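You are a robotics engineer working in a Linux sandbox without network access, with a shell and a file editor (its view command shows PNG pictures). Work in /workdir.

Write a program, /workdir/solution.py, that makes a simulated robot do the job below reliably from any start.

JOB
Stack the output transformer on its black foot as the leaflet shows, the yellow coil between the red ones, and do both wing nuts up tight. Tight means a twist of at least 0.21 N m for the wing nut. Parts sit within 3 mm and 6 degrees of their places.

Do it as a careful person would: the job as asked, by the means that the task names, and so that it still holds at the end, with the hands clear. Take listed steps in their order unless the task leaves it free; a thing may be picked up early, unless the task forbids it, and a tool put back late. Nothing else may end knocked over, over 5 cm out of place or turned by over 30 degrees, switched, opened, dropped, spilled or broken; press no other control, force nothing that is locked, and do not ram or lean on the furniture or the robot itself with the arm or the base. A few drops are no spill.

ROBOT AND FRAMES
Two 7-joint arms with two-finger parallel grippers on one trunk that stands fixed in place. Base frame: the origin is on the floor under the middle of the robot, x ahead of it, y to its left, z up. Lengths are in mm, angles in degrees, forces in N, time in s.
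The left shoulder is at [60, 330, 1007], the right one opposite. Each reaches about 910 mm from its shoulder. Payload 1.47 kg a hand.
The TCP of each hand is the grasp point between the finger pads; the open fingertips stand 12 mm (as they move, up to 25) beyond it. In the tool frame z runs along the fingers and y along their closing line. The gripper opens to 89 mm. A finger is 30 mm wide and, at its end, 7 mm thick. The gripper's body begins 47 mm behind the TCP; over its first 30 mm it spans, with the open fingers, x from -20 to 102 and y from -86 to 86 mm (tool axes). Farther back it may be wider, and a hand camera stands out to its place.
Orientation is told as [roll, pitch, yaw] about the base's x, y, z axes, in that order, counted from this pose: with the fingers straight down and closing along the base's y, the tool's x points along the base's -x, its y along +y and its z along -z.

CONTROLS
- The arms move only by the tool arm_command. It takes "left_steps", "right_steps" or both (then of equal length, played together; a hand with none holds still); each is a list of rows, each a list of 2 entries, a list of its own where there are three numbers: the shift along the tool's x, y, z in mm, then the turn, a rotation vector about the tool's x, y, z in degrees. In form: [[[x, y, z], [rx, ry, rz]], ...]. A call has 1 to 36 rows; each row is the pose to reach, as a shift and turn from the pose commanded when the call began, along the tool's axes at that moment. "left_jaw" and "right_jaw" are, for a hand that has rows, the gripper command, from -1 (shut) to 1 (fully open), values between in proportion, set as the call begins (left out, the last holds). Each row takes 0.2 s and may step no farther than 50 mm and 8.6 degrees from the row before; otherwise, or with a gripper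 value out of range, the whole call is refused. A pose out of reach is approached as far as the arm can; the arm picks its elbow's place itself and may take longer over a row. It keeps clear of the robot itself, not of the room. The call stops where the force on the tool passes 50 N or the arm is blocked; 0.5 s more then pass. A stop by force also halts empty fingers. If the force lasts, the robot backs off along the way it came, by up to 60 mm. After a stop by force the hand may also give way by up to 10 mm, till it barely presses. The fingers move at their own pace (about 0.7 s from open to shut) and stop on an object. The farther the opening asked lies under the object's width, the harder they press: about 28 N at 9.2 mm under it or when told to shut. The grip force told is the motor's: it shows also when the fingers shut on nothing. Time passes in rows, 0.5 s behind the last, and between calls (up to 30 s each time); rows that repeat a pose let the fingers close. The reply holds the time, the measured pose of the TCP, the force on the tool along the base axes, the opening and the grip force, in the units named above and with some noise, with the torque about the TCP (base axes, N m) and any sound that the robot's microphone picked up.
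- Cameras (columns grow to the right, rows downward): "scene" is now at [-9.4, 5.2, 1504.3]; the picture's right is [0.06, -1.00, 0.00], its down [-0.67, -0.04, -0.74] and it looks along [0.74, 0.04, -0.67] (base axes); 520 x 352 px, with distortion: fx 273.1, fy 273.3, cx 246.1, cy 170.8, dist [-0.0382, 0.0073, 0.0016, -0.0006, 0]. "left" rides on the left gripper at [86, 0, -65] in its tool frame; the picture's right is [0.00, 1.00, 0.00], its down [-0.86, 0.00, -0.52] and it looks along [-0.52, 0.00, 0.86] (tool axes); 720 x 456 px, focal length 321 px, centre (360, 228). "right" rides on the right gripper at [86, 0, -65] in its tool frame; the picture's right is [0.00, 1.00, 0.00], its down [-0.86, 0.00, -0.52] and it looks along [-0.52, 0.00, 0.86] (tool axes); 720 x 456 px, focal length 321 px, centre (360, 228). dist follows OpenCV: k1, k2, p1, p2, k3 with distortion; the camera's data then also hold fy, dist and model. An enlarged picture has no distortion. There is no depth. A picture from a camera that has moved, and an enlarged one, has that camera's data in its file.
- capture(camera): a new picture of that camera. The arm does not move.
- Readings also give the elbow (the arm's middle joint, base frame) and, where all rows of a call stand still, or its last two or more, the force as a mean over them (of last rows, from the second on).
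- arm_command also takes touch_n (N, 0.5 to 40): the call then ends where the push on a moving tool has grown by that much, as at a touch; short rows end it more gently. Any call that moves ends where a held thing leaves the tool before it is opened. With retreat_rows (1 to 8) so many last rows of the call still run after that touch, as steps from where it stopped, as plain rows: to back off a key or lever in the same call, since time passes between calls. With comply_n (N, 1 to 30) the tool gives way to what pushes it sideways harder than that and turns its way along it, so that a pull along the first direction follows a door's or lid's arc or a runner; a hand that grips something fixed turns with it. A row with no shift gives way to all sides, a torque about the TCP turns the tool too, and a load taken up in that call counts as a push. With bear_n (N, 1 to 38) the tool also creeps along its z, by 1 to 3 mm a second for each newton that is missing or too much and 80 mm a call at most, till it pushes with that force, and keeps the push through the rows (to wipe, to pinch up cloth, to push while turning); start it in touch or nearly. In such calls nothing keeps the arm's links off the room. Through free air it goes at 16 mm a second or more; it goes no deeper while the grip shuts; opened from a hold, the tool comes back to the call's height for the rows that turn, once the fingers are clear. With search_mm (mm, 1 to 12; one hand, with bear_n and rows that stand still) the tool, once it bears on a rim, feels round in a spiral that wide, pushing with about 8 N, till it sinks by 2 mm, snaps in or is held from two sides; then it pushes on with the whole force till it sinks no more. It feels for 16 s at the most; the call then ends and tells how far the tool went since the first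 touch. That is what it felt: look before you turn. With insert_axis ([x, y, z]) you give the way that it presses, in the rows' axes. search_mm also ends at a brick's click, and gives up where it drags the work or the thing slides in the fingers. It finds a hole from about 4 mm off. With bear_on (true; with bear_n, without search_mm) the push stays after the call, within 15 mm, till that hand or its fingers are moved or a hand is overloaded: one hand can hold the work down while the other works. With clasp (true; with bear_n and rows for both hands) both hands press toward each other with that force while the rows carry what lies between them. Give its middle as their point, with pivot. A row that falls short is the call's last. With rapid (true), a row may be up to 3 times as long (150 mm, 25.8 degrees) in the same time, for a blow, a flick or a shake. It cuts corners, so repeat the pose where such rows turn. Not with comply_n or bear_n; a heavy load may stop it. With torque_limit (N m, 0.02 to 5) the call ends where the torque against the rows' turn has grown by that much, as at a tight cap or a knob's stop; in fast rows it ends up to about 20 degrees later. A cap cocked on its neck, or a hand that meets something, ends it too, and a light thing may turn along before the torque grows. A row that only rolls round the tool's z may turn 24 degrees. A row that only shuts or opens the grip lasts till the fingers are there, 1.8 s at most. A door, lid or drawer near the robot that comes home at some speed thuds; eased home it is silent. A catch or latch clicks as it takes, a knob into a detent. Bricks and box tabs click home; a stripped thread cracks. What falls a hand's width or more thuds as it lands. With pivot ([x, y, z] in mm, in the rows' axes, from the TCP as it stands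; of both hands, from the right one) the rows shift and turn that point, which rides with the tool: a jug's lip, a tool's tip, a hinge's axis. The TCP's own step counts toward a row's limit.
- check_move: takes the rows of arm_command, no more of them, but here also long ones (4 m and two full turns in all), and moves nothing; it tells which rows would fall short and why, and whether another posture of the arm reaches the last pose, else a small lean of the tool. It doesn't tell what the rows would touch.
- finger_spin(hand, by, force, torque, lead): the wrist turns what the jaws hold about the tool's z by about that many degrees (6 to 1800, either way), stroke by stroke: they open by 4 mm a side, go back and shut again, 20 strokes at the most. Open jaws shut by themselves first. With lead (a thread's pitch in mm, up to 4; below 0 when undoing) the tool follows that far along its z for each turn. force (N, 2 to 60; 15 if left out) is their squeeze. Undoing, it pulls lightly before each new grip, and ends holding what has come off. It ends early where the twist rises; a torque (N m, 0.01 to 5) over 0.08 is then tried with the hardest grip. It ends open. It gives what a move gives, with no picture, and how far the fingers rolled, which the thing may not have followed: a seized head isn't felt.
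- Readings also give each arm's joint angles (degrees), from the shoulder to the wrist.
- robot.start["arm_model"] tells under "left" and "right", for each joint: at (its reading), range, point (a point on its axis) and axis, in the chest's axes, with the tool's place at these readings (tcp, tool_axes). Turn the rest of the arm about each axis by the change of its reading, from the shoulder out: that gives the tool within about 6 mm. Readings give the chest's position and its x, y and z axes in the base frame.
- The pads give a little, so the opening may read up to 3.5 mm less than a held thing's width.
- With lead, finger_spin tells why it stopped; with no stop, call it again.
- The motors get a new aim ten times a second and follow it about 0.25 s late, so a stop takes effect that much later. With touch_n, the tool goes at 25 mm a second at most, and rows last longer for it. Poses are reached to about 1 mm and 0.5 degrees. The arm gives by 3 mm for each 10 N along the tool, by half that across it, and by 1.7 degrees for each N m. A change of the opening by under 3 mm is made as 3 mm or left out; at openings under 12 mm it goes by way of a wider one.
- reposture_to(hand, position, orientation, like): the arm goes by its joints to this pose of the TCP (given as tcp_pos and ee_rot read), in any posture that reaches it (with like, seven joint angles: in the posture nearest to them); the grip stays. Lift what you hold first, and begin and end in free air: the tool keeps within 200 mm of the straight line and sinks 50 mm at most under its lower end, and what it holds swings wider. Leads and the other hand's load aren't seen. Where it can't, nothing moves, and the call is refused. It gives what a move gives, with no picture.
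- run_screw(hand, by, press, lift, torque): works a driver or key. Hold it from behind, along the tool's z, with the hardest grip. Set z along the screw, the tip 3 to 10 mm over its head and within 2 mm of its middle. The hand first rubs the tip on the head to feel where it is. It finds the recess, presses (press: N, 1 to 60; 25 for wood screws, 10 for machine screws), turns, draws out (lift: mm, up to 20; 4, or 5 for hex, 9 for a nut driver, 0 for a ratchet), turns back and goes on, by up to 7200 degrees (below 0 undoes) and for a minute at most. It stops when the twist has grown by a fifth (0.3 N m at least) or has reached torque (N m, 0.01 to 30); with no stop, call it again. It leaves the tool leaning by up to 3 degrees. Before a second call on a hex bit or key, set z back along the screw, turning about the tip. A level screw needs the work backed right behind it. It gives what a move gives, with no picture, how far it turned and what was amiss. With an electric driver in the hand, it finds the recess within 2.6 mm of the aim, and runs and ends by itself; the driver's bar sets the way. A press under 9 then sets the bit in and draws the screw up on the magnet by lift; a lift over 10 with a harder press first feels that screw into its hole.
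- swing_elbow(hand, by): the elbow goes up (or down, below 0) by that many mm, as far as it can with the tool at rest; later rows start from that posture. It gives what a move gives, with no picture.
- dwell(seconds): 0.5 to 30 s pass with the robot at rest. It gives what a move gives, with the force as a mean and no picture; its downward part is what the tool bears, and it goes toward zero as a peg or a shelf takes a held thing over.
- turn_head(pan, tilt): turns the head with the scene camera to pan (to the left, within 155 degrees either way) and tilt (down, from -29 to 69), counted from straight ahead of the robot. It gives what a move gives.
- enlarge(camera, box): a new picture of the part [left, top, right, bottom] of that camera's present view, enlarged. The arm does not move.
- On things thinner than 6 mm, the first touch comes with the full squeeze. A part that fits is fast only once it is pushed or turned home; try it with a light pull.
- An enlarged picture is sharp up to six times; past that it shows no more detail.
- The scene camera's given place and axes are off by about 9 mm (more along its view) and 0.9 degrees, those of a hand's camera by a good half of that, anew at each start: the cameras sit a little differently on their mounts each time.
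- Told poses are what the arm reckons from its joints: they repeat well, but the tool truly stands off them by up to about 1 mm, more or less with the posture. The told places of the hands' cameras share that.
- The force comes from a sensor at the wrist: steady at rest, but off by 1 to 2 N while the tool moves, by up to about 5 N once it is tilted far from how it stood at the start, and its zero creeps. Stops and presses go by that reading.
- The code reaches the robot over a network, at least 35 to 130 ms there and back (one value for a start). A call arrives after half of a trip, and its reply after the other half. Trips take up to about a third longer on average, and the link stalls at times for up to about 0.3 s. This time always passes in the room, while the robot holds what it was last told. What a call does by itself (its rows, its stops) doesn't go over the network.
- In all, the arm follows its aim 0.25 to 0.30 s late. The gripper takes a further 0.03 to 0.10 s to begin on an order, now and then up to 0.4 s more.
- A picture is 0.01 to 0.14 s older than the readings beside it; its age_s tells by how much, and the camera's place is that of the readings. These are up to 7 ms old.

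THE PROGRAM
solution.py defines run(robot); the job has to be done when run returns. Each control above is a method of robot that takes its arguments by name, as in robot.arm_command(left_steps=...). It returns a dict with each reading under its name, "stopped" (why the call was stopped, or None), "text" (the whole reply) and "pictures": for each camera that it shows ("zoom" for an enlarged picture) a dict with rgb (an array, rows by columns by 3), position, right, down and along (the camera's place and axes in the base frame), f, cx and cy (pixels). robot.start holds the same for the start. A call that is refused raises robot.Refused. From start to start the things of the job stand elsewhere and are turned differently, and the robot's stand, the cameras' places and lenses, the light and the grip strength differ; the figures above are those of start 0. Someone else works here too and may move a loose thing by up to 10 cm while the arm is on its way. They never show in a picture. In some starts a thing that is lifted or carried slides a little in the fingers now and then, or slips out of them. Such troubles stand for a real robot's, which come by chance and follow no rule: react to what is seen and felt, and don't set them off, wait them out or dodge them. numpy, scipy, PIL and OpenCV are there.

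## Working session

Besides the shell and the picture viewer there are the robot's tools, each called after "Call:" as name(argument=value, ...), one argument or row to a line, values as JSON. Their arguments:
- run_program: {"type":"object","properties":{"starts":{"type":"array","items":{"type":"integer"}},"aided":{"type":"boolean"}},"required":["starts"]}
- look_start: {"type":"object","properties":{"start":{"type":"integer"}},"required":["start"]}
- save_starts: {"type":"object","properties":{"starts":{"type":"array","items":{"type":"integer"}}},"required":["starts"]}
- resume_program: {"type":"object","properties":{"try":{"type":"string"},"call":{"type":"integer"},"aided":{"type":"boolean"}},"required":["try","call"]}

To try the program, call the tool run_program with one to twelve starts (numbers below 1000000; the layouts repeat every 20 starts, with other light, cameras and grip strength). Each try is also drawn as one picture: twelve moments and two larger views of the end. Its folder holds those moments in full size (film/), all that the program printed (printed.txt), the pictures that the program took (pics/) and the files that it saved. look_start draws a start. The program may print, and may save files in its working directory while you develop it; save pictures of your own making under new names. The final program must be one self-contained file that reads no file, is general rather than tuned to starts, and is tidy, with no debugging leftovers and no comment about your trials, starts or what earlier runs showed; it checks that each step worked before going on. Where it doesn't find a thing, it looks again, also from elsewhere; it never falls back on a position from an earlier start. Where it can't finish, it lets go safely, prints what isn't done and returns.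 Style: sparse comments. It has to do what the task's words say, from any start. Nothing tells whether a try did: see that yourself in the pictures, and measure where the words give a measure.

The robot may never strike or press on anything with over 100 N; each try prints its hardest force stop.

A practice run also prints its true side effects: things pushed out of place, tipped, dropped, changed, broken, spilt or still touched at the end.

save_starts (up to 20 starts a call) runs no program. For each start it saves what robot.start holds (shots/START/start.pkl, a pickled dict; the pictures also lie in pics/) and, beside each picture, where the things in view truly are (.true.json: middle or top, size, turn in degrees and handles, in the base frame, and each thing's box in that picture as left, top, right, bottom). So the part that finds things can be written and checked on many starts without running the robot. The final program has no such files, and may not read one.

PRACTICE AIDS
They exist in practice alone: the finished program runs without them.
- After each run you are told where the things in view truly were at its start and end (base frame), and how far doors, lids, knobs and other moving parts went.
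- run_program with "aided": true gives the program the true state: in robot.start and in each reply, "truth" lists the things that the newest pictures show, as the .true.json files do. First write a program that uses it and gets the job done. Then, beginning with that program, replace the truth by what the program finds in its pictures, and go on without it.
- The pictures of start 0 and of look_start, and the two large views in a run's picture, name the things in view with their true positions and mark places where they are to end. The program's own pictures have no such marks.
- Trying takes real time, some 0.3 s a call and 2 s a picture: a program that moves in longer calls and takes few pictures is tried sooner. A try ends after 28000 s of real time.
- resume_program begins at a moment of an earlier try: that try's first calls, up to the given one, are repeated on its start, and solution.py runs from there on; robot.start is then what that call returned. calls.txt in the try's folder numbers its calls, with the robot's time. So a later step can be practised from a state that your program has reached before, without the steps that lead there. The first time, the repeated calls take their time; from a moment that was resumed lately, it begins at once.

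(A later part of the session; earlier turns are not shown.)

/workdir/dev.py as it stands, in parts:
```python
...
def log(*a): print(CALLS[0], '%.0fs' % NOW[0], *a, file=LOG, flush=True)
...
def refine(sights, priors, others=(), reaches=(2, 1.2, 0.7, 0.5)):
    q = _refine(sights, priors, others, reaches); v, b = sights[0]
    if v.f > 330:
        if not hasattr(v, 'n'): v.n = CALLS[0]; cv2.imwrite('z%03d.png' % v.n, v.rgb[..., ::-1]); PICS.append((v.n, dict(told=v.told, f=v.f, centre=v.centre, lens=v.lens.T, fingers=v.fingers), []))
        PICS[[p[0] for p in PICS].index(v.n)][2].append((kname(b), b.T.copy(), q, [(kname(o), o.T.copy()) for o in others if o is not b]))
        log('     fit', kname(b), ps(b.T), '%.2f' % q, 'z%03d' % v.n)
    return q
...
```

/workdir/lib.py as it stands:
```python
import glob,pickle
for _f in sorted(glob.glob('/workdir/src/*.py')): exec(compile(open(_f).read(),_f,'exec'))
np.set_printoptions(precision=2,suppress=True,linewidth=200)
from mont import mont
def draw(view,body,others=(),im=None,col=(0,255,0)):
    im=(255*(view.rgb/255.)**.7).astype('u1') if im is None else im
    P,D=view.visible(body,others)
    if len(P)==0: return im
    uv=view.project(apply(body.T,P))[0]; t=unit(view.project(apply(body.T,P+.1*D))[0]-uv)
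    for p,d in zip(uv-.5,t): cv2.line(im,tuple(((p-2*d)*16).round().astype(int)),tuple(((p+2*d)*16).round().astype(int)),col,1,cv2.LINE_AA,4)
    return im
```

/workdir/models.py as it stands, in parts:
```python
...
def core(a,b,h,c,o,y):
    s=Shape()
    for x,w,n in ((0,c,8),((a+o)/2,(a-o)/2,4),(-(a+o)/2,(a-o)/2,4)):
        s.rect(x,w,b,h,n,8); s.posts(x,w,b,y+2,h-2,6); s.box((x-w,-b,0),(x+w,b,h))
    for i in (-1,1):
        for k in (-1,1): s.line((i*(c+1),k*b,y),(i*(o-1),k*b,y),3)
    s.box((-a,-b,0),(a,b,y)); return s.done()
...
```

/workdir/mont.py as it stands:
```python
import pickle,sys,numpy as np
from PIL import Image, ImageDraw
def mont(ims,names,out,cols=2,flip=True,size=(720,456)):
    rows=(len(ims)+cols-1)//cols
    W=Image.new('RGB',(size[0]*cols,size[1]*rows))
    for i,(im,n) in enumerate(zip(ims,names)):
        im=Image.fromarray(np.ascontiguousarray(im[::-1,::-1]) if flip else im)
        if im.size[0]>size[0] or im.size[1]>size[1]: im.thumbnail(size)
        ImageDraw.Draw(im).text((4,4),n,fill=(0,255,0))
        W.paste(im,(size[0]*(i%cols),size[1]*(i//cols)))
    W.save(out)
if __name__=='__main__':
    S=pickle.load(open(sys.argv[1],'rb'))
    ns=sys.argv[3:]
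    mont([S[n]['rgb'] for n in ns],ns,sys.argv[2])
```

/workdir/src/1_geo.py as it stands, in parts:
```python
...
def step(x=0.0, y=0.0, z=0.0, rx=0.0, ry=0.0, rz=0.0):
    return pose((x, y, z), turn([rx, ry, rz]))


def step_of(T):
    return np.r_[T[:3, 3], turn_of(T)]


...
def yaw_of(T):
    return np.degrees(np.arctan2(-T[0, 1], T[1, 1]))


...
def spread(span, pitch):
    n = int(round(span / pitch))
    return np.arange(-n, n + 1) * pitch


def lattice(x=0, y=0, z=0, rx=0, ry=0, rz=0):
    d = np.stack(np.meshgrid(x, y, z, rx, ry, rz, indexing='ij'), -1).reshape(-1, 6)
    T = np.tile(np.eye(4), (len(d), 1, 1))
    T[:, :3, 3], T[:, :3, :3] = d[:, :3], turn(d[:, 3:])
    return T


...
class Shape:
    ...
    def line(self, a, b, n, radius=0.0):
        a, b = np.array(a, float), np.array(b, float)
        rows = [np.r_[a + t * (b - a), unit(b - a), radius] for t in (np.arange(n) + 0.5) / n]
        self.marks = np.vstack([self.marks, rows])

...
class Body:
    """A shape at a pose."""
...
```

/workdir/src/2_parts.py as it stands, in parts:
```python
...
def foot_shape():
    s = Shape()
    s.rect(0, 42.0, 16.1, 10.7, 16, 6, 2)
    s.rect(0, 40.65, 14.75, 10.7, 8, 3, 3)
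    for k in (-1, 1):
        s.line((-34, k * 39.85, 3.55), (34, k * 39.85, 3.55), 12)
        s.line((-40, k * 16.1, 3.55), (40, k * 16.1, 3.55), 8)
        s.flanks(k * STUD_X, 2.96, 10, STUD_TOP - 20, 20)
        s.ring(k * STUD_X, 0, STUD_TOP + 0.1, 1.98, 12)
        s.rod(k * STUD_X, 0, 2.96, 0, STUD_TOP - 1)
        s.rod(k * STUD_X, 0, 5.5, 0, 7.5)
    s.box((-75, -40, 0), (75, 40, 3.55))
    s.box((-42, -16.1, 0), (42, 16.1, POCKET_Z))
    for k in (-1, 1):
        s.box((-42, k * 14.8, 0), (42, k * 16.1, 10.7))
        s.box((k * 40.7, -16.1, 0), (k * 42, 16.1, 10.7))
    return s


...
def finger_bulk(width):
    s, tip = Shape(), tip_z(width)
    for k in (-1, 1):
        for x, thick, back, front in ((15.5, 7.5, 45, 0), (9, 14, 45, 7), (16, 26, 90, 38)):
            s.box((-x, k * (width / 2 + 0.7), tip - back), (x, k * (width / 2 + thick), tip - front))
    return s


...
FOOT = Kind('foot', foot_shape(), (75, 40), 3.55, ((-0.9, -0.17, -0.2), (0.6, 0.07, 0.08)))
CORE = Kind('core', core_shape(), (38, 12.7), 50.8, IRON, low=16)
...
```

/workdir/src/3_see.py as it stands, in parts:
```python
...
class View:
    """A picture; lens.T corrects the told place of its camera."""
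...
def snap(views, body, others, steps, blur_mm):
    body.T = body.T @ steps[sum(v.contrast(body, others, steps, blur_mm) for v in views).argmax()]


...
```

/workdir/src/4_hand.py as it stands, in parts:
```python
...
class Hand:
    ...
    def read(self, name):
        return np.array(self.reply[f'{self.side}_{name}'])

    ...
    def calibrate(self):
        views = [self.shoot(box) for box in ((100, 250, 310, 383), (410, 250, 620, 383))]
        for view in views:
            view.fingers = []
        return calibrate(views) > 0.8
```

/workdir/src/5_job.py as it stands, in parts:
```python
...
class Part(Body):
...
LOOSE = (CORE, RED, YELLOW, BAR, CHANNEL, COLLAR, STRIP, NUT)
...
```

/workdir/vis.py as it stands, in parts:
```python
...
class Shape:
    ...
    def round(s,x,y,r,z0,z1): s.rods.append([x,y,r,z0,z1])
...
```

```bash
cd /workdir && cut -c1-230 runs/012_start0/log.txt | sed -n '1,62p;150,200p' | sed 's/the commanded pose is now the measured one//'
```

```text
1 1s    > l 2 {'left_jaw': 1.0} [520.6, 250.7, 1022.4] [0.0, 0.1, -0.1] F [0.0, 0.0, -0.1] Tz 0.0 w 88.7 
2 2s    > r 3 {'right_jaw': 1.0} [520.1, -249.9, 1102.3] [0.0, 0.1, -0.1] F [-0.1, -0.3, 0.2] Tz 0.0 w 88.7 
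4 7s    > l 0  [666.0, 144.7, 999.1] [0.0, 21.9, 179.5] F [0.2, -0.3, 0.3] Tz 0.02 w 88.7 
5 8s    > l 1  [666.0, 144.8, 998.5] [0.0, 21.9, 179.4] F [-0.2, -0.1, 0.2] Tz 0.01 w 88.7 
7 8s      fit - [666.5 145.3 998.2 y179.4 t21.8] 1.00 z007
9 8s      fit foot [697.2 -50.5 757.2 y90.2 t0.0] 0.75 z009
10 21s    > r 0  [663.9, -251.9, 996.8] [0.0, 21.7, -180.0] F [0.3, -0.1, 1.4] Tz 0.01 w 88.7 
11 22s    > r 1  [662.8, -252.9, 998.2] [0.0, 22.3, -179.4] F [0.0, -0.1, 1.2] Tz 0.01 w 88.7 
13 22s      fit - [663.3 -252.5 998.2 y-179.4 t22.2] 1.00 z013
14 22s BUILD 0 core [('red coil', '[625.1 302.7 757.2 y89.7 t0.0]', np.float64(1.3)), ('yellow coil', '[787.8 303.4 757.2 y90.6 t0.0]', np.float64(1.25)), ('bar', '[656.8 169.1 765.1 y90.1 t0.0]', np.float64(1.44)), ('bar', '[698.
15 33s    > l 4 {'left_jaw': 1.0} [566.2, 266.9, 986.8] [-0.1, 0.2, -178.8] F [0.1, 0.3, -0.5] Tz 0.0 w 88.7 
16 34s    > r 1 {'right_jaw': 1.0} [663.0, -252.8, 997.8] [0.0, 22.3, -179.4] F [0.1, 0.3, 0.9] Tz -0.02 w 88.7 
18 36s    > r 4 {'right_jaw': 1.0} [568.8, -374.2, 987.1] [-0.3, 0.5, 171.8] F [-0.1, 0.2, 0.1] Tz 0.0 w 88.7 
19 38s    > l 4 {'left_jaw': 1.0} [661.6, 147.8, 996.8] [-0.1, 22.1, -179.9] F [-0.2, -0.2, 0.3] Tz 0.01 w 88.7 
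21 38s      fit core [756.7 169.5 757.2 y90.3 t0.0] 0.78 z021
22 38s      fit core [723.6 15.4 757.2 y90.3 t0.0] 0.38 z022
23 38s      fit core [723.2 -49.6 757.2 y90.1 t0.0] 0.28 z023
23 38s   plan left (0, 13, 0)
24 41s    > l 5 {'left_jaw': 1.0} [666.5, -50.9, 910.4] [0.1, 10.0, -179.9] F [-0.4, -0.6, 0.5] Tz 0.01 w 88.7 
25 41s      fit foot [696.0 -49.8 755.3 y90.2 t0.2] 0.65 z025
26 46s    > l 15 {'left_jaw': 1.0} [756.8, 170.2, 861.5] [0.0, 13.0, 90.3] F [0.2, -0.1, 0.2] Tz 0.0 w 88.7 
27 46s      fit core [755.4 169.2 757.1 y90.1 t0.0] 0.59 z027
28 48s    > l 4 {'left_jaw': -0.11} [755.5, 170.1, 838.5] [0.1, 13.0, 90.1] F [0.3, 0.0, 0.3] Tz 0.0 w 38.8 
29 50s    > l 12 {'touch_n': 6} [755.2, 170.7, 800.1] [0.1, 13.0, 90.1] F [0.2, 0.0, 0.1] Tz 0.0 w 38.8 
30 52s    > l 1 {'left_jaw': -1.0} [755.4, 170.6, 800.3] [0.0, 13.0, 90.0] F [0.6, 0.0, 0.3] Tz 0.0 w 24.8 
31 53s    > l 3  [755.2, 169.7, 804.2] [0.2, 13.0, 90.1] F [0.1, 0.0, -5.4] Tz 0.0 w 24.8 
32 57s    > l 20  [696.5, -48.6, 817.5] [-0.1, 13.3, 89.8] F [0.2, 0.0, -5.3] Tz 0.0 w 24.8 
33 57s      fit core [696.6 -48.7 771.7 y90.2 t0.7] 0.63 z033
33 57s      fit core [696.6 -48.0 769.5 y89.9 t0.3] 0.72 z033
33 57s      fit foot [696.1 -49.8 755.3 y90.3 t0.2] 0.39 z033
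33 57s   held [ 11.18   0.05 -46.3    0.1  -13.59   0.06]
34 59s    > l 4  [696.0, -50.3, 822.7] [-0.2, 13.8, 90.3] F [0.1, 0.0, -5.2] Tz 0.0 w 24.8 
35 59s      fit core [696.4 -51.6 775.2 y90.5 t1.5] 0.79 z035
35 59s      fit core [696.4 -51.6 775.2 y90.5 t1.5] 0.79 z035
35 59s      fit foot [696.1 -49.5 755.4 y90.3 t0.2] 0.38 z035
35 59s   held [  9.26  -0.22 -46.16  -0.1  -12.25   0.15]
36 61s    > l 4  [695.4, -49.3, 815.5] [0.0, 12.5, 90.1] F [0.3, 0.0, -5.3] Tz 0.0 w 24.8 
37 64s    > l 10 {'touch_n': 5.0} [695.9, -49.0, 807.1] [0.1, 12.7, 90.0] F [0.2, 0.1, -4.1] Tz 0.0 w 24.8 stopped in row 10 (left hand): the force on the tool changed by as much as was asked; the commanded pose now lies on the ro
38 65s    > l 1 {'left_jaw': -0.2} [696.3, -49.4, 807.4] [-0.1, 12.4, 90.0] F [0.3, 0.1, 0.3] Tz -0.01 w 35.7 
39 66s    > l 6  [694.9, -49.6, 892.7] [-1.0, 13.0, 89.9] F [0.3, 0.0, 0.2] Tz -0.01 w 35.7 
40 68s    > l 1 {'left_jaw': 1.0} [694.9, -49.6, 892.6] [-1.0, 12.9, 89.9] F [0.1, 0.0, 0.2] Tz 0.0 w 88.7 
41 68s      fit core [695.3 -49.8 759.4 y89.9 t0.0] 0.77 z041
41 68s      fit foot [695.4 -49.9 755.3 y90.5 t0.2] 0.30 z041
41 68s   seat off [-0.32  0.73  0.06  0.08 -0.22 -0.35]
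41 68s BUILD 1 red coil 
41 68s   plan left (0, 13, 0)
42 71s    > l 13 {'left_jaw': 1.0} [623.6, 305.8, 820.6] [-0.4, 12.8, 89.8] F [-0.1, 0.0, 0.0] Tz 0.01 w 88.7 
43 71s      fit red coil [619.2 297.7 757.2 y89.3 t0.0] 0.22 z043
44 75s    > l 15 {'left_jaw': 1.0} [660.0, 146.1, 998.1] [-0.2, 22.4, -179.8] F [-0.2, -0.2, 0.4] Tz 0.01 w 88.7 
46 75s      fit red coil [587.8 264.0 757.1 y93.3 t0.0] 0.68 z046
47 75s      fit red coil [706.2 300.8 757.2 y-179.8 t0.0] 0.44 z047
48 75s      fit red coil [705.7 282.9 757.2 y-179.8 t0.0] 0.22 z048
48 75s   plan left (0, 13, 0)
49 80s    > l 14 {'left_jaw': 1.0} [585.4, 266.5, 819.8] [0.0, 12.9, 93.4] F [0.5, -0.1, 0.6] Tz -0.02 w 88.7 
50 80s      fit red coil [586.5 265.3 757.0 y92.6 t0.0] 0.97 z050
51 81s    > l 4 {'left_jaw': 0.53} [584.6, 268.2, 798.1] [-0.1, 12.9, 92.7] F [0.3, -0.1, 0.3] Tz -0.01 w 68.0 
52 83s    > l 6 {'touch_n': 6} [585.0, 267.7, 783.3] [-0.1, 12.9, 92.7] F [0.2, -0.1, 0.2] Tz 0.0 w 68.0 
53 85s    > l 1 {'left_jaw': -1.0} [585.2, 268.1, 783.8] [-0.1, 12.9, 92.7] F [-0.5, -0.1, 2.8] Tz 0.0 w 54.1 
54 86s    > l 3  [584.5, 268.1, 789.3] [-0.1, 12.9, 92.7] F [0.1, -0.2, -0.8] Tz -0.01 w 54.1 
55 90s    > l 19  [693.4, -48.0, 846.4] [-0.7, 12.4, 90.1] F [0.2, -0.4, -0.8] Tz 0.0 w 54.1 
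56 90s      fit red coil [694.0 -50.1 818.7 y90.1 t1.5] 0.72 z056
56 90s      fit red coil [694.1 -50.5 819.3 y89.9 t0.8] 0.80 z056
126 193s BUILD 5 channel 
126 193s   plan right (180, 0, 180)
127 195s    > l 9 {'left_jaw': 1.0} [563.7, 266.9, 988.3] [0.0, 0.1, 143.5] F [0.1, -0.1, 0.2] Tz 0.01 w 88.7 
128 198s    > r 9 {'right_jaw': 1.0} [662.9, -50.7, 910.2] [-0.4, 10.5, -179.2] F [-0.1, 0.2, 0.7] Tz -0.03 w 88.7 
129 198s      fit foot [695.7 -49.6 756.8 y89.9 t0.3] 0.74 z129
130 202s    > r 15 {'right_jaw': 1.0} [709.3, -259.7, 825.4] [0.3, 0.4, -89.6] F [-0.4, 0.6, -0.2] Tz -0.02 w 88.7 
131 202s      fit channel [711.2 -260.3 762.1 y89.9 t0.0] 0.86 z131
132 205s    > r 4 {'right_jaw': 0.06} [711.1, -260.0, 802.6] [0.4, 0.5, -89.9] F [0.1, 0.5, 0.8] Tz -0.02 w 46.2 
133 207s    > r 4 {'touch_n': 6} [711.2, -259.8, 788.4] [0.4, 0.5, -89.9] F [0.1, -0.1, 0.6] Tz -0.01 w 46.2 
134 209s    > r 1 {'right_jaw': -1.0} [711.1, -259.8, 788.4] [0.4, 0.5, -89.9] F [-0.2, -0.1, 0.5] Tz -0.01 w 33.3 
135 210s    > r 3  [711.6, -259.7, 794.4] [0.4, 0.5, -89.9] F [-0.1, 0.3, -1.7] Tz -0.02 w 33.3 
136 211s    > r 22  [610.3, -259.0, 816.9] [0.7, 0.4, -89.8] F [-0.5, 0.3, -0.1] Tz -0.02 w 0.0 stopped in row 5 (right hand): the held thing left the tool; 
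136 211s TROUBLE in insert stopped in row 5 (right hand): the held thing left the tool; 
136 211s TROUBLE in build stopped in row 5 (right hand): the held thing left the tool; 
```

```bash
cd /workdir && cat > ov.py <<'EOF'
from lib import *
import sys
K={k.name:k for k in LOOSE+(FOOT,)}
def load(run,n):
    for m,d,fits in pickle.load(open(run+'/fits.pkl','rb')):
        if m==n:
            rgb=cv2.imread(run+'/z%03d.png'%n)[...,::-1].copy(); T=d['told']
            v=View(dict(rgb=rgb,f=d['f'],cx=d['centre'][0],cy=d['centre'][1],position=T[:3,3],right=T[:3,0],down=T[:3,1],along=T[:3,2]),Body(None,d['lens']),d.get('w',None))
            if d.get('w') is None:
                ls=[l for l in open(run+'/log.txt') if ' > ' in l and int(l.split()[0])<n]; v.fingers=[Body(finger_bulk(float(ls[-1].split(' w ')[1].split()[0])),v.tool)]
            return v,[(Part(K[k],T),q,[Part(K[a],b) for a,b in o if a in K]) for k,T,q,o in fits if k in K]
if __name__=='__main__':
    run=glob.glob('runs/'+sys.argv[1]+'*')[0]; ims=[]
    for n in sys.argv[2:]:
        v,fits=load(run,int(n)); im=(255*(v.rgb/255.)**.7).astype('u1'); last={p.kind.name:(p,q,o) for p,q,o in fits}
        for (p,q,o),col in zip(last.values(),((0,255,0),(255,0,255),(0,255,255))): draw(v,p,o,im,col)
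        ims.append(im)
    mont(ims,sys.argv[2:],'pics/m.png')
EOF
python3 ov.py 012 25 27 33 35; grep -m1 "lies on" runs/012_start0/log.txt | cut -c100-; grep -h "lies on" -r runs/012_start0/*.txt | head -2 | cut -c1-50
```

```text
 w 24.8 stopped in row 10 (left hand): the force on the tool changed by as much as was asked; the commanded pose now lies on the row's line, as far along as the tool got
37 64s    > l 10 {'touch_n': 5.0} [695.9, -49.0, 8
58 96s    > l 18 {'touch_n': 5.0} [694.8, -48.3, 8
```

View /workdir/pics/m.png

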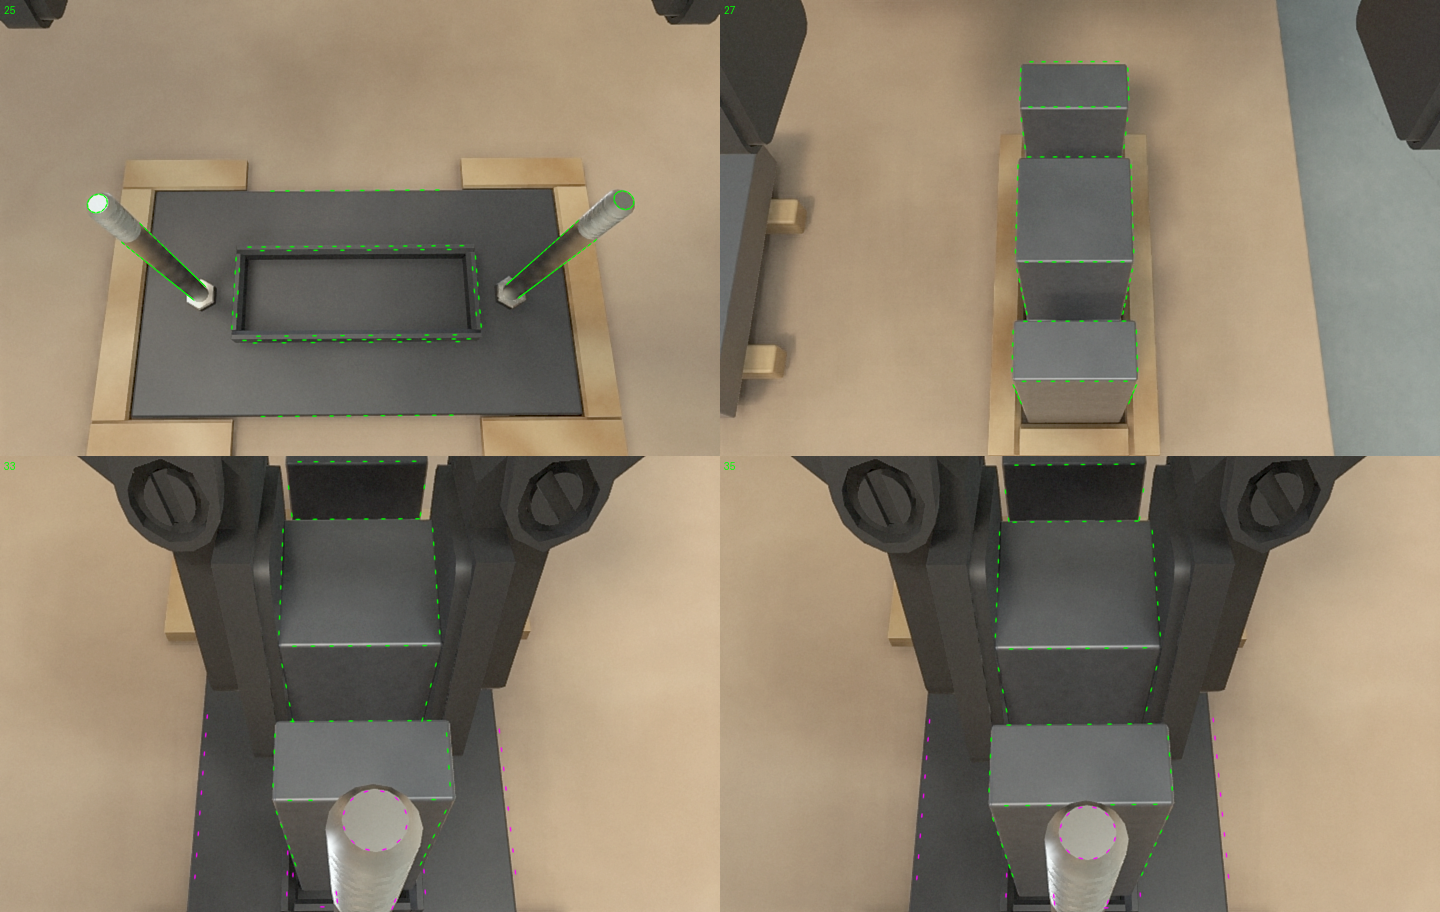

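```bash
cd /workdir && cat > t.py <<'EOF'
from lib import *
M=pickle.load(open('mounts.pkl','rb'))
out=[]
for (f,side),T in M.items():
    if side=='left': continue
    S=pickle.load(open(f,'rb')); lens=Body(None,np.eye(4))
    F=[View(S[f'{side}_fin{i}'],lens) for i in range(2)]; calibrate(F)
    V=[View(S[f'{side}_cal{i}'],lens,88.7) for i in range(4)]; row=[]
    T0=step(696,-50,757,rz=90)
    for v in V[:3]:
        b=Body(FOOT.shape,T0.copy()); snap([v],b,(),lattice(spread(4,1),spread(4,1),spread(3,1)),.8)
        q=refine([(v,b)],{b:(T0,[3,3,3,2,2,2])}); e=step_of(inv(T0)@b.T); et=inv(v.tool)[:3,:3]@T0[:3,:3]
        row+=[*(et@e[:3]),*(et@e[3:]),q]
    out.append(row)
out=np.array(out)
for i in range(3): print(out[:,7*i:7*i+7].mean(0),out[:,7*i:7*i+7].std(0))
print(out[:,[4,11,18,2,9,16]])
EOF
python3 t.py
```

```text
[0.13 0.15 0.05 0.07 0.15 0.04 0.75] [0.56 0.58 0.49 0.12 0.13 0.07 0.03]
[ 0.27  0.28 -0.12  0.01 -0.01  0.03  0.8 ] [1.06 0.56 0.47 0.16 0.4  0.1  0.07]
[-0.02 -0.22  0.2   0.    0.12  0.03  0.85] [0.74 0.66 0.78 0.09 0.19 0.07 0.07]
[[-0.04  0.23  0.07 -0.85 -1.14 -1.  ]
 [ 0.39 -0.29  0.23 -0.04  0.09 -0.04]
 [ 0.27 -0.24  0.3   1.28  0.75  1.35]
 [ 0.12  0.68  0.22 -0.08 -0.22  0.84]
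 [ 0.11  0.57  0.06  0.42  0.45 -0.26]
 [ 0.15 -0.52 -0.15 -0.25 -0.46  0.73]
 [ 0.02  0.56  0.12 -0.15 -0.08 -0.23]
 [ 0.17 -0.31 -0.02  0.22 -0.05 -0.38]
 [ 0.34 -0.01  0.19  0.4   0.11  1.84]
 [-0.07 -0.15 -0.18 -0.2  -0.52 -0.29]
 [ 0.18 -0.16  0.53 -0.18 -0.41 -0.2 ]
 [ 0.19 -0.42  0.06  0.05  0.06  0.06]]
```

```bash
cd /workdir && python3 - <<'EOF'
s=open('src/2_parts.py').read()
s=s.replace("""        s.line((-40, k * 16.1, 3.55)""","""        s.line((-34, k * 39.85, 0), (34, k * 39.85, 0), 12)
        s.line((-40, k * 16.1, 3.55)""")
open('src/2_parts.py','w').write(s)
EOF
cat >> t.py <<'EOF'
ims=[]
for f in ('runs/008_start104/S.pkl','runs/008_start106/S.pkl'):
    S=pickle.load(open(f,'rb')); lens=Body(None,np.eye(4))
    F=[View(S[f'right_fin{i}'],lens) for i in range(2)]; calibrate(F)
    v=View(S['right_cal1'],lens,88.7);b=Body(FOOT.shape,T0.copy()); snap([v],b,(),lattice(spread(4,1),spread(4,1),spread(3,1)),.8)
    q=refine([(v,b)],{b:(T0,[3,3,3,2,2,2])}); ims.append(draw(v,b))
mont(ims,['a','b'],'pics/m.png')
EOF
python3 t.py | head -3
```

```text
[0.12 0.15 0.06 0.07 0.14 0.04 0.7 ] [0.57 0.58 0.49 0.12 0.13 0.07 0.03]
[ 0.27  0.28 -0.12  0.01 -0.01  0.03  0.8 ] [1.06 0.56 0.47 0.16 0.4  0.1  0.07]
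[-0.02 -0.22  0.2   0.    0.12  0.03  0.85] [0.74 0.66 0.78 0.09 0.19 0.07 0.07]
```

View /workdir/pics/m.png

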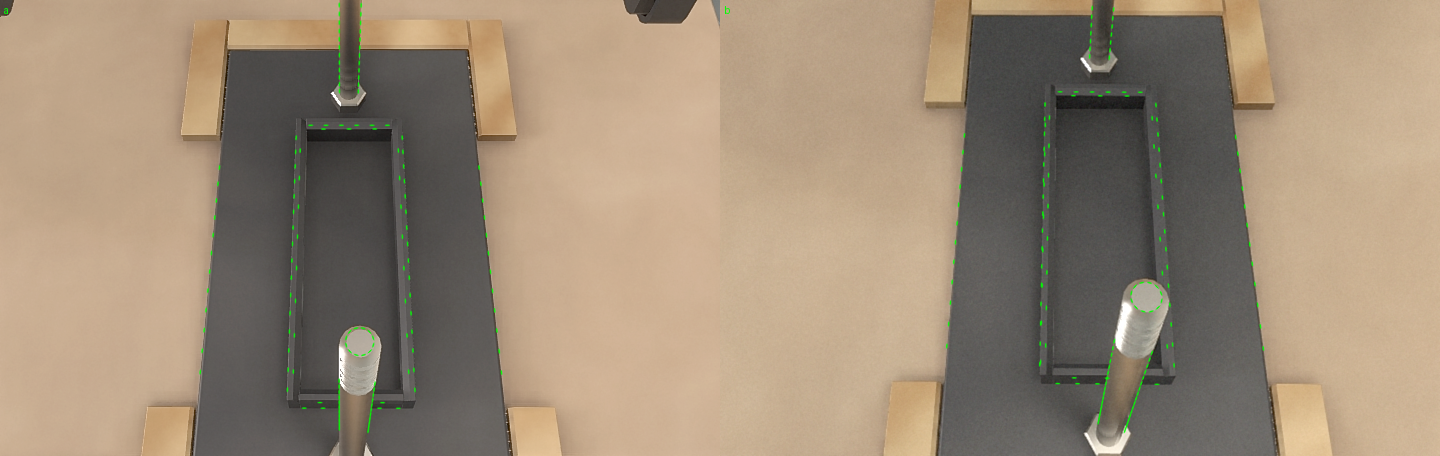

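```bash
cd /workdir && python3 -c "
from PIL import Image
im=Image.open('runs/012_start0/film.png'); print(im.size)
w,h=im.size; im.crop((0,int(h*.58),w,h)).save('pics/m.png')"; ls runs/012_start0/film | head -20; sed -n '63,149p' runs/012_start0/log.txt | grep -v " > . [0-9]*  \[" | grep -v jaw | cut -c1-150
```

```text
(1280, 1000)
00_0s.png
01_21s.png
02_38s.png
03_57s.png
04_71s.png
05_90s.png
06_104s.png
07_126s.png
08_141s.png
09_167s.png
10_186s.png
11_211s.png
56 90s      fit core [695.2 -49.9 759.4 y90.3 t0.0] 0.60 z056
56 90s   held [  3.18  -0.38 -26.83  -0.12 -12.23  -0.29]
58 96s    > l 18 {'touch_n': 5.0} [694.8, -48.3, 800.9] [-0.2, 12.0, 90.7] F [0.2, -0.1, 0.4] Tz 0.0 w 54.1 stopped in row 18 (left hand): the force o
62 100s      fit red coil [694.3 -50.6 773.0 y90.9 t0.0] 1.00 z062
62 100s   seat off [-0.75  0.94  0.91  0.03  0.03  0.56]
62 100s BUILD 2 yellow coil 
62 100s   plan left (0, 13, 0)
64 104s      fit yellow coil [787.4 304.0 757.1 y90.2 t0.0] 0.53 z064
67 108s      fit yellow coil [787.8 303.7 757.1 y90.4 t0.0] 0.93 z067
68 108s      fit yellow coil [808.0 303.6 757.2 y90.4 t0.0] 0.36 z068
69 108s      fit yellow coil [746.2 303.7 757.2 y90.0 t0.0] 0.42 z069
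69 108s   plan left (0, 13, 0)
71 112s      fit yellow coil [787.8 304.3 757.0 y90.0 t0.0] 0.60 z071
73 116s    > l 6 {'touch_n': 6} [786.3, 307.3, 782.6] [-1.8, 13.0, 89.3] F [0.1, -0.3, 0.1] Tz 0.0 w 68.0 
77 124s      fit yellow coil [695.1 -49.3 818.8 y90.0 t1.2] 0.65 z077
77 124s      fit yellow coil [695.1 -48.8 818.7 y90.0 t0.1] 0.89 z077
77 124s      fit core [695.3 -49.6 759.4 y90.4 t0.0] 0.65 z077
77 124s   held [  3.72   0.11 -26.53   1.56 -12.84  -0.15]
79 130s    > l 15 {'touch_n': 5.0} [694.3, -48.1, 811.9] [-1.7, 12.9, 90.4] F [0.1, 0.1, 0.9] Tz 0.0 w 54.1 stopped in row 15 (left hand): the force o
83 134s      fit yellow coil [694.4 -50.8 785.0 y90.7 t0.0] 1.00 z083
83 134s   seat off [-1.19  0.94  0.81  0.05  0.02  0.35]
83 134s BUILD 3 red coil 
90 143s      fit red coil [706.1 301.1 757.2 y-179.7 t0.0] 0.44 z090
91 143s      fit red coil [705.5 282.4 757.2 y173.2 t0.0] 0.20 z091
98 149s      fit red coil [706.2 304.2 757.2 y90.2 t0.0] 0.95 z098
98 149s   plan left (0, 13, 0)
100 154s      fit red coil [705.8 304.6 757.0 y90.2 t0.0] 0.97 z100
102 157s    > l 6 {'touch_n': 6} [705.4, 308.6, 783.1] [0.2, 13.0, 90.0] F [0.1, -0.1, 0.5] Tz 0.01 w 68.0 
106 165s      fit red coil [694.8 -49.1 818.1 y90.2 t0.2] 0.84 z106
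106 165s      fit red coil [694.8 -49.0 818.0 y90.1 t0.2] 0.87 z106
106 165s      fit core [695.4 -49.8 759.4 y90.4 t0.0] 0.55 z106
106 165s   held [  2.11  -0.11 -26.84  -0.11 -12.53  -0.08]
108 170s    > l 12 {'touch_n': 5.0} [694.9, -46.9, 824.4] [0.2, 12.6, 90.4] F [-0.2, 0.4, 0.8] Tz 0.02 w 54.1 stopped in row 10 (left hand): the force
112 174s      fit red coil [694.7 -50.7 797.3 y90.4 t0.0] 1.00 z112
112 174s   seat off [-0.87  0.73  0.96  0.04  0.04  0.01]
112 174s BUILD 4 bar 
112 174s   plan left (0, 13, 0)
114 176s      fit bar [655.7 169.5 764.3 y90.2 t0.0] 0.90 z114
116 179s    > l 5 {'touch_n': 6} [654.8, 173.9, 793.1] [-0.1, 12.8, 90.0] F [0.0, 0.0, 0.2] Tz 0.0 w 38.8 
120 186s      fit bar [694.4 -49.5 819.8 y90.2 t0.6] 0.79 z120
120 186s      fit bar [694.5 -49.2 819.2 y90.4 t0.1] 0.70 z120
120 186s      fit core [695.2 -49.7 759.4 y90.3 t0.0] 0.80 z120
120 186s   held [  1.59  -0.22 -28.27  -0.13 -11.96   0.01]
122 189s    > l 5 {'touch_n': 5.0} [695.1, -46.0, 840.0] [0.1, 12.0, 90.1] F [-0.1, 0.0, 0.4] Tz -0.01 w 24.8 stopped in row 5 (left hand): the force 
126 193s      fit bar [694.1 -49.5 810.6 y90.4 t0.0] 0.84 z126
126 193s   seat off [0.25 1.07 0.42 0.02 0.04 0.13]
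```

View /workdir/pics/m.png

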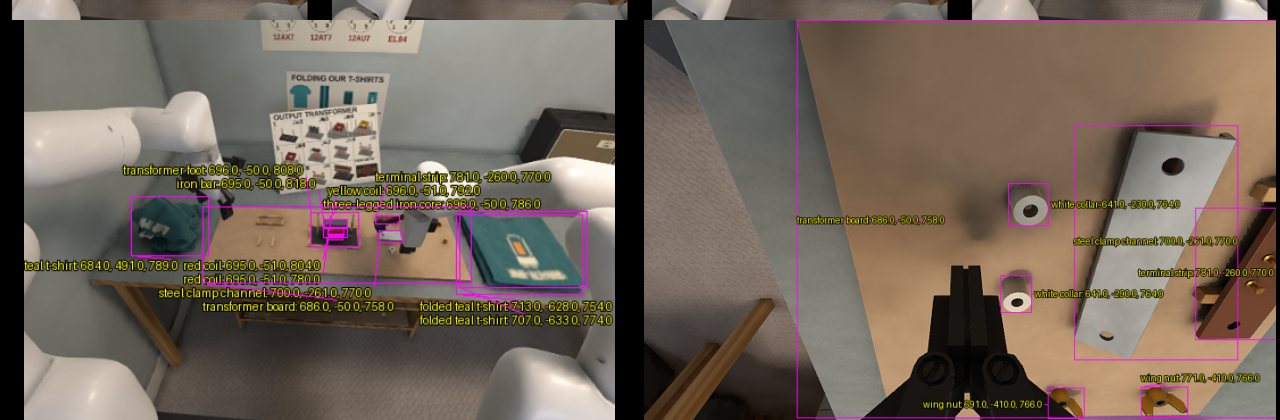

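```bash
cd /workdir && cat > t.py <<'EOF'
from ov import *
run='runs/012_start0'; ims=[]
for n in (41,62,83,112,77):
    v,fits=load(run,n); p,q,o=fits[-1] if n!=41 else fits[0]
    allp=o+[p]; core=[x for x in allp if x.kind is CORE][0]; T0=core.T.copy()
    q=refine([(v,core)],{core:(T0,[2,2,2,.05,.05,2])},allp); print(n,core.T[:3,3],round(yaw_of(core.T),2),round(q,2), p.kind.name,p.T[:3,3])
    im=draw(v,core,allp)
    if n in(41,83): ims.append(im)
mont(ims,['41','83'],'pics/m.png')
EOF
python3 t.py
```

```text
41 [695.32 -49.79 759.48] 89.97 0.76 core [695.32 -49.79 759.48]
62 [694.78 -49.9  759.51] 90.72 0.74 red coil [694.26 -50.64 773.02]
83 [694.65 -49.96 759.44] 90.5 0.93 yellow coil [694.38 -50.77 785.04]
112 [695.04 -50.57 760.52] 90.72 0.89 red coil [694.65 -50.65 797.28]
77 [695.47 -49.71 759.93] 90.27 0.6 core [695.47 -49.71 759.93]
```

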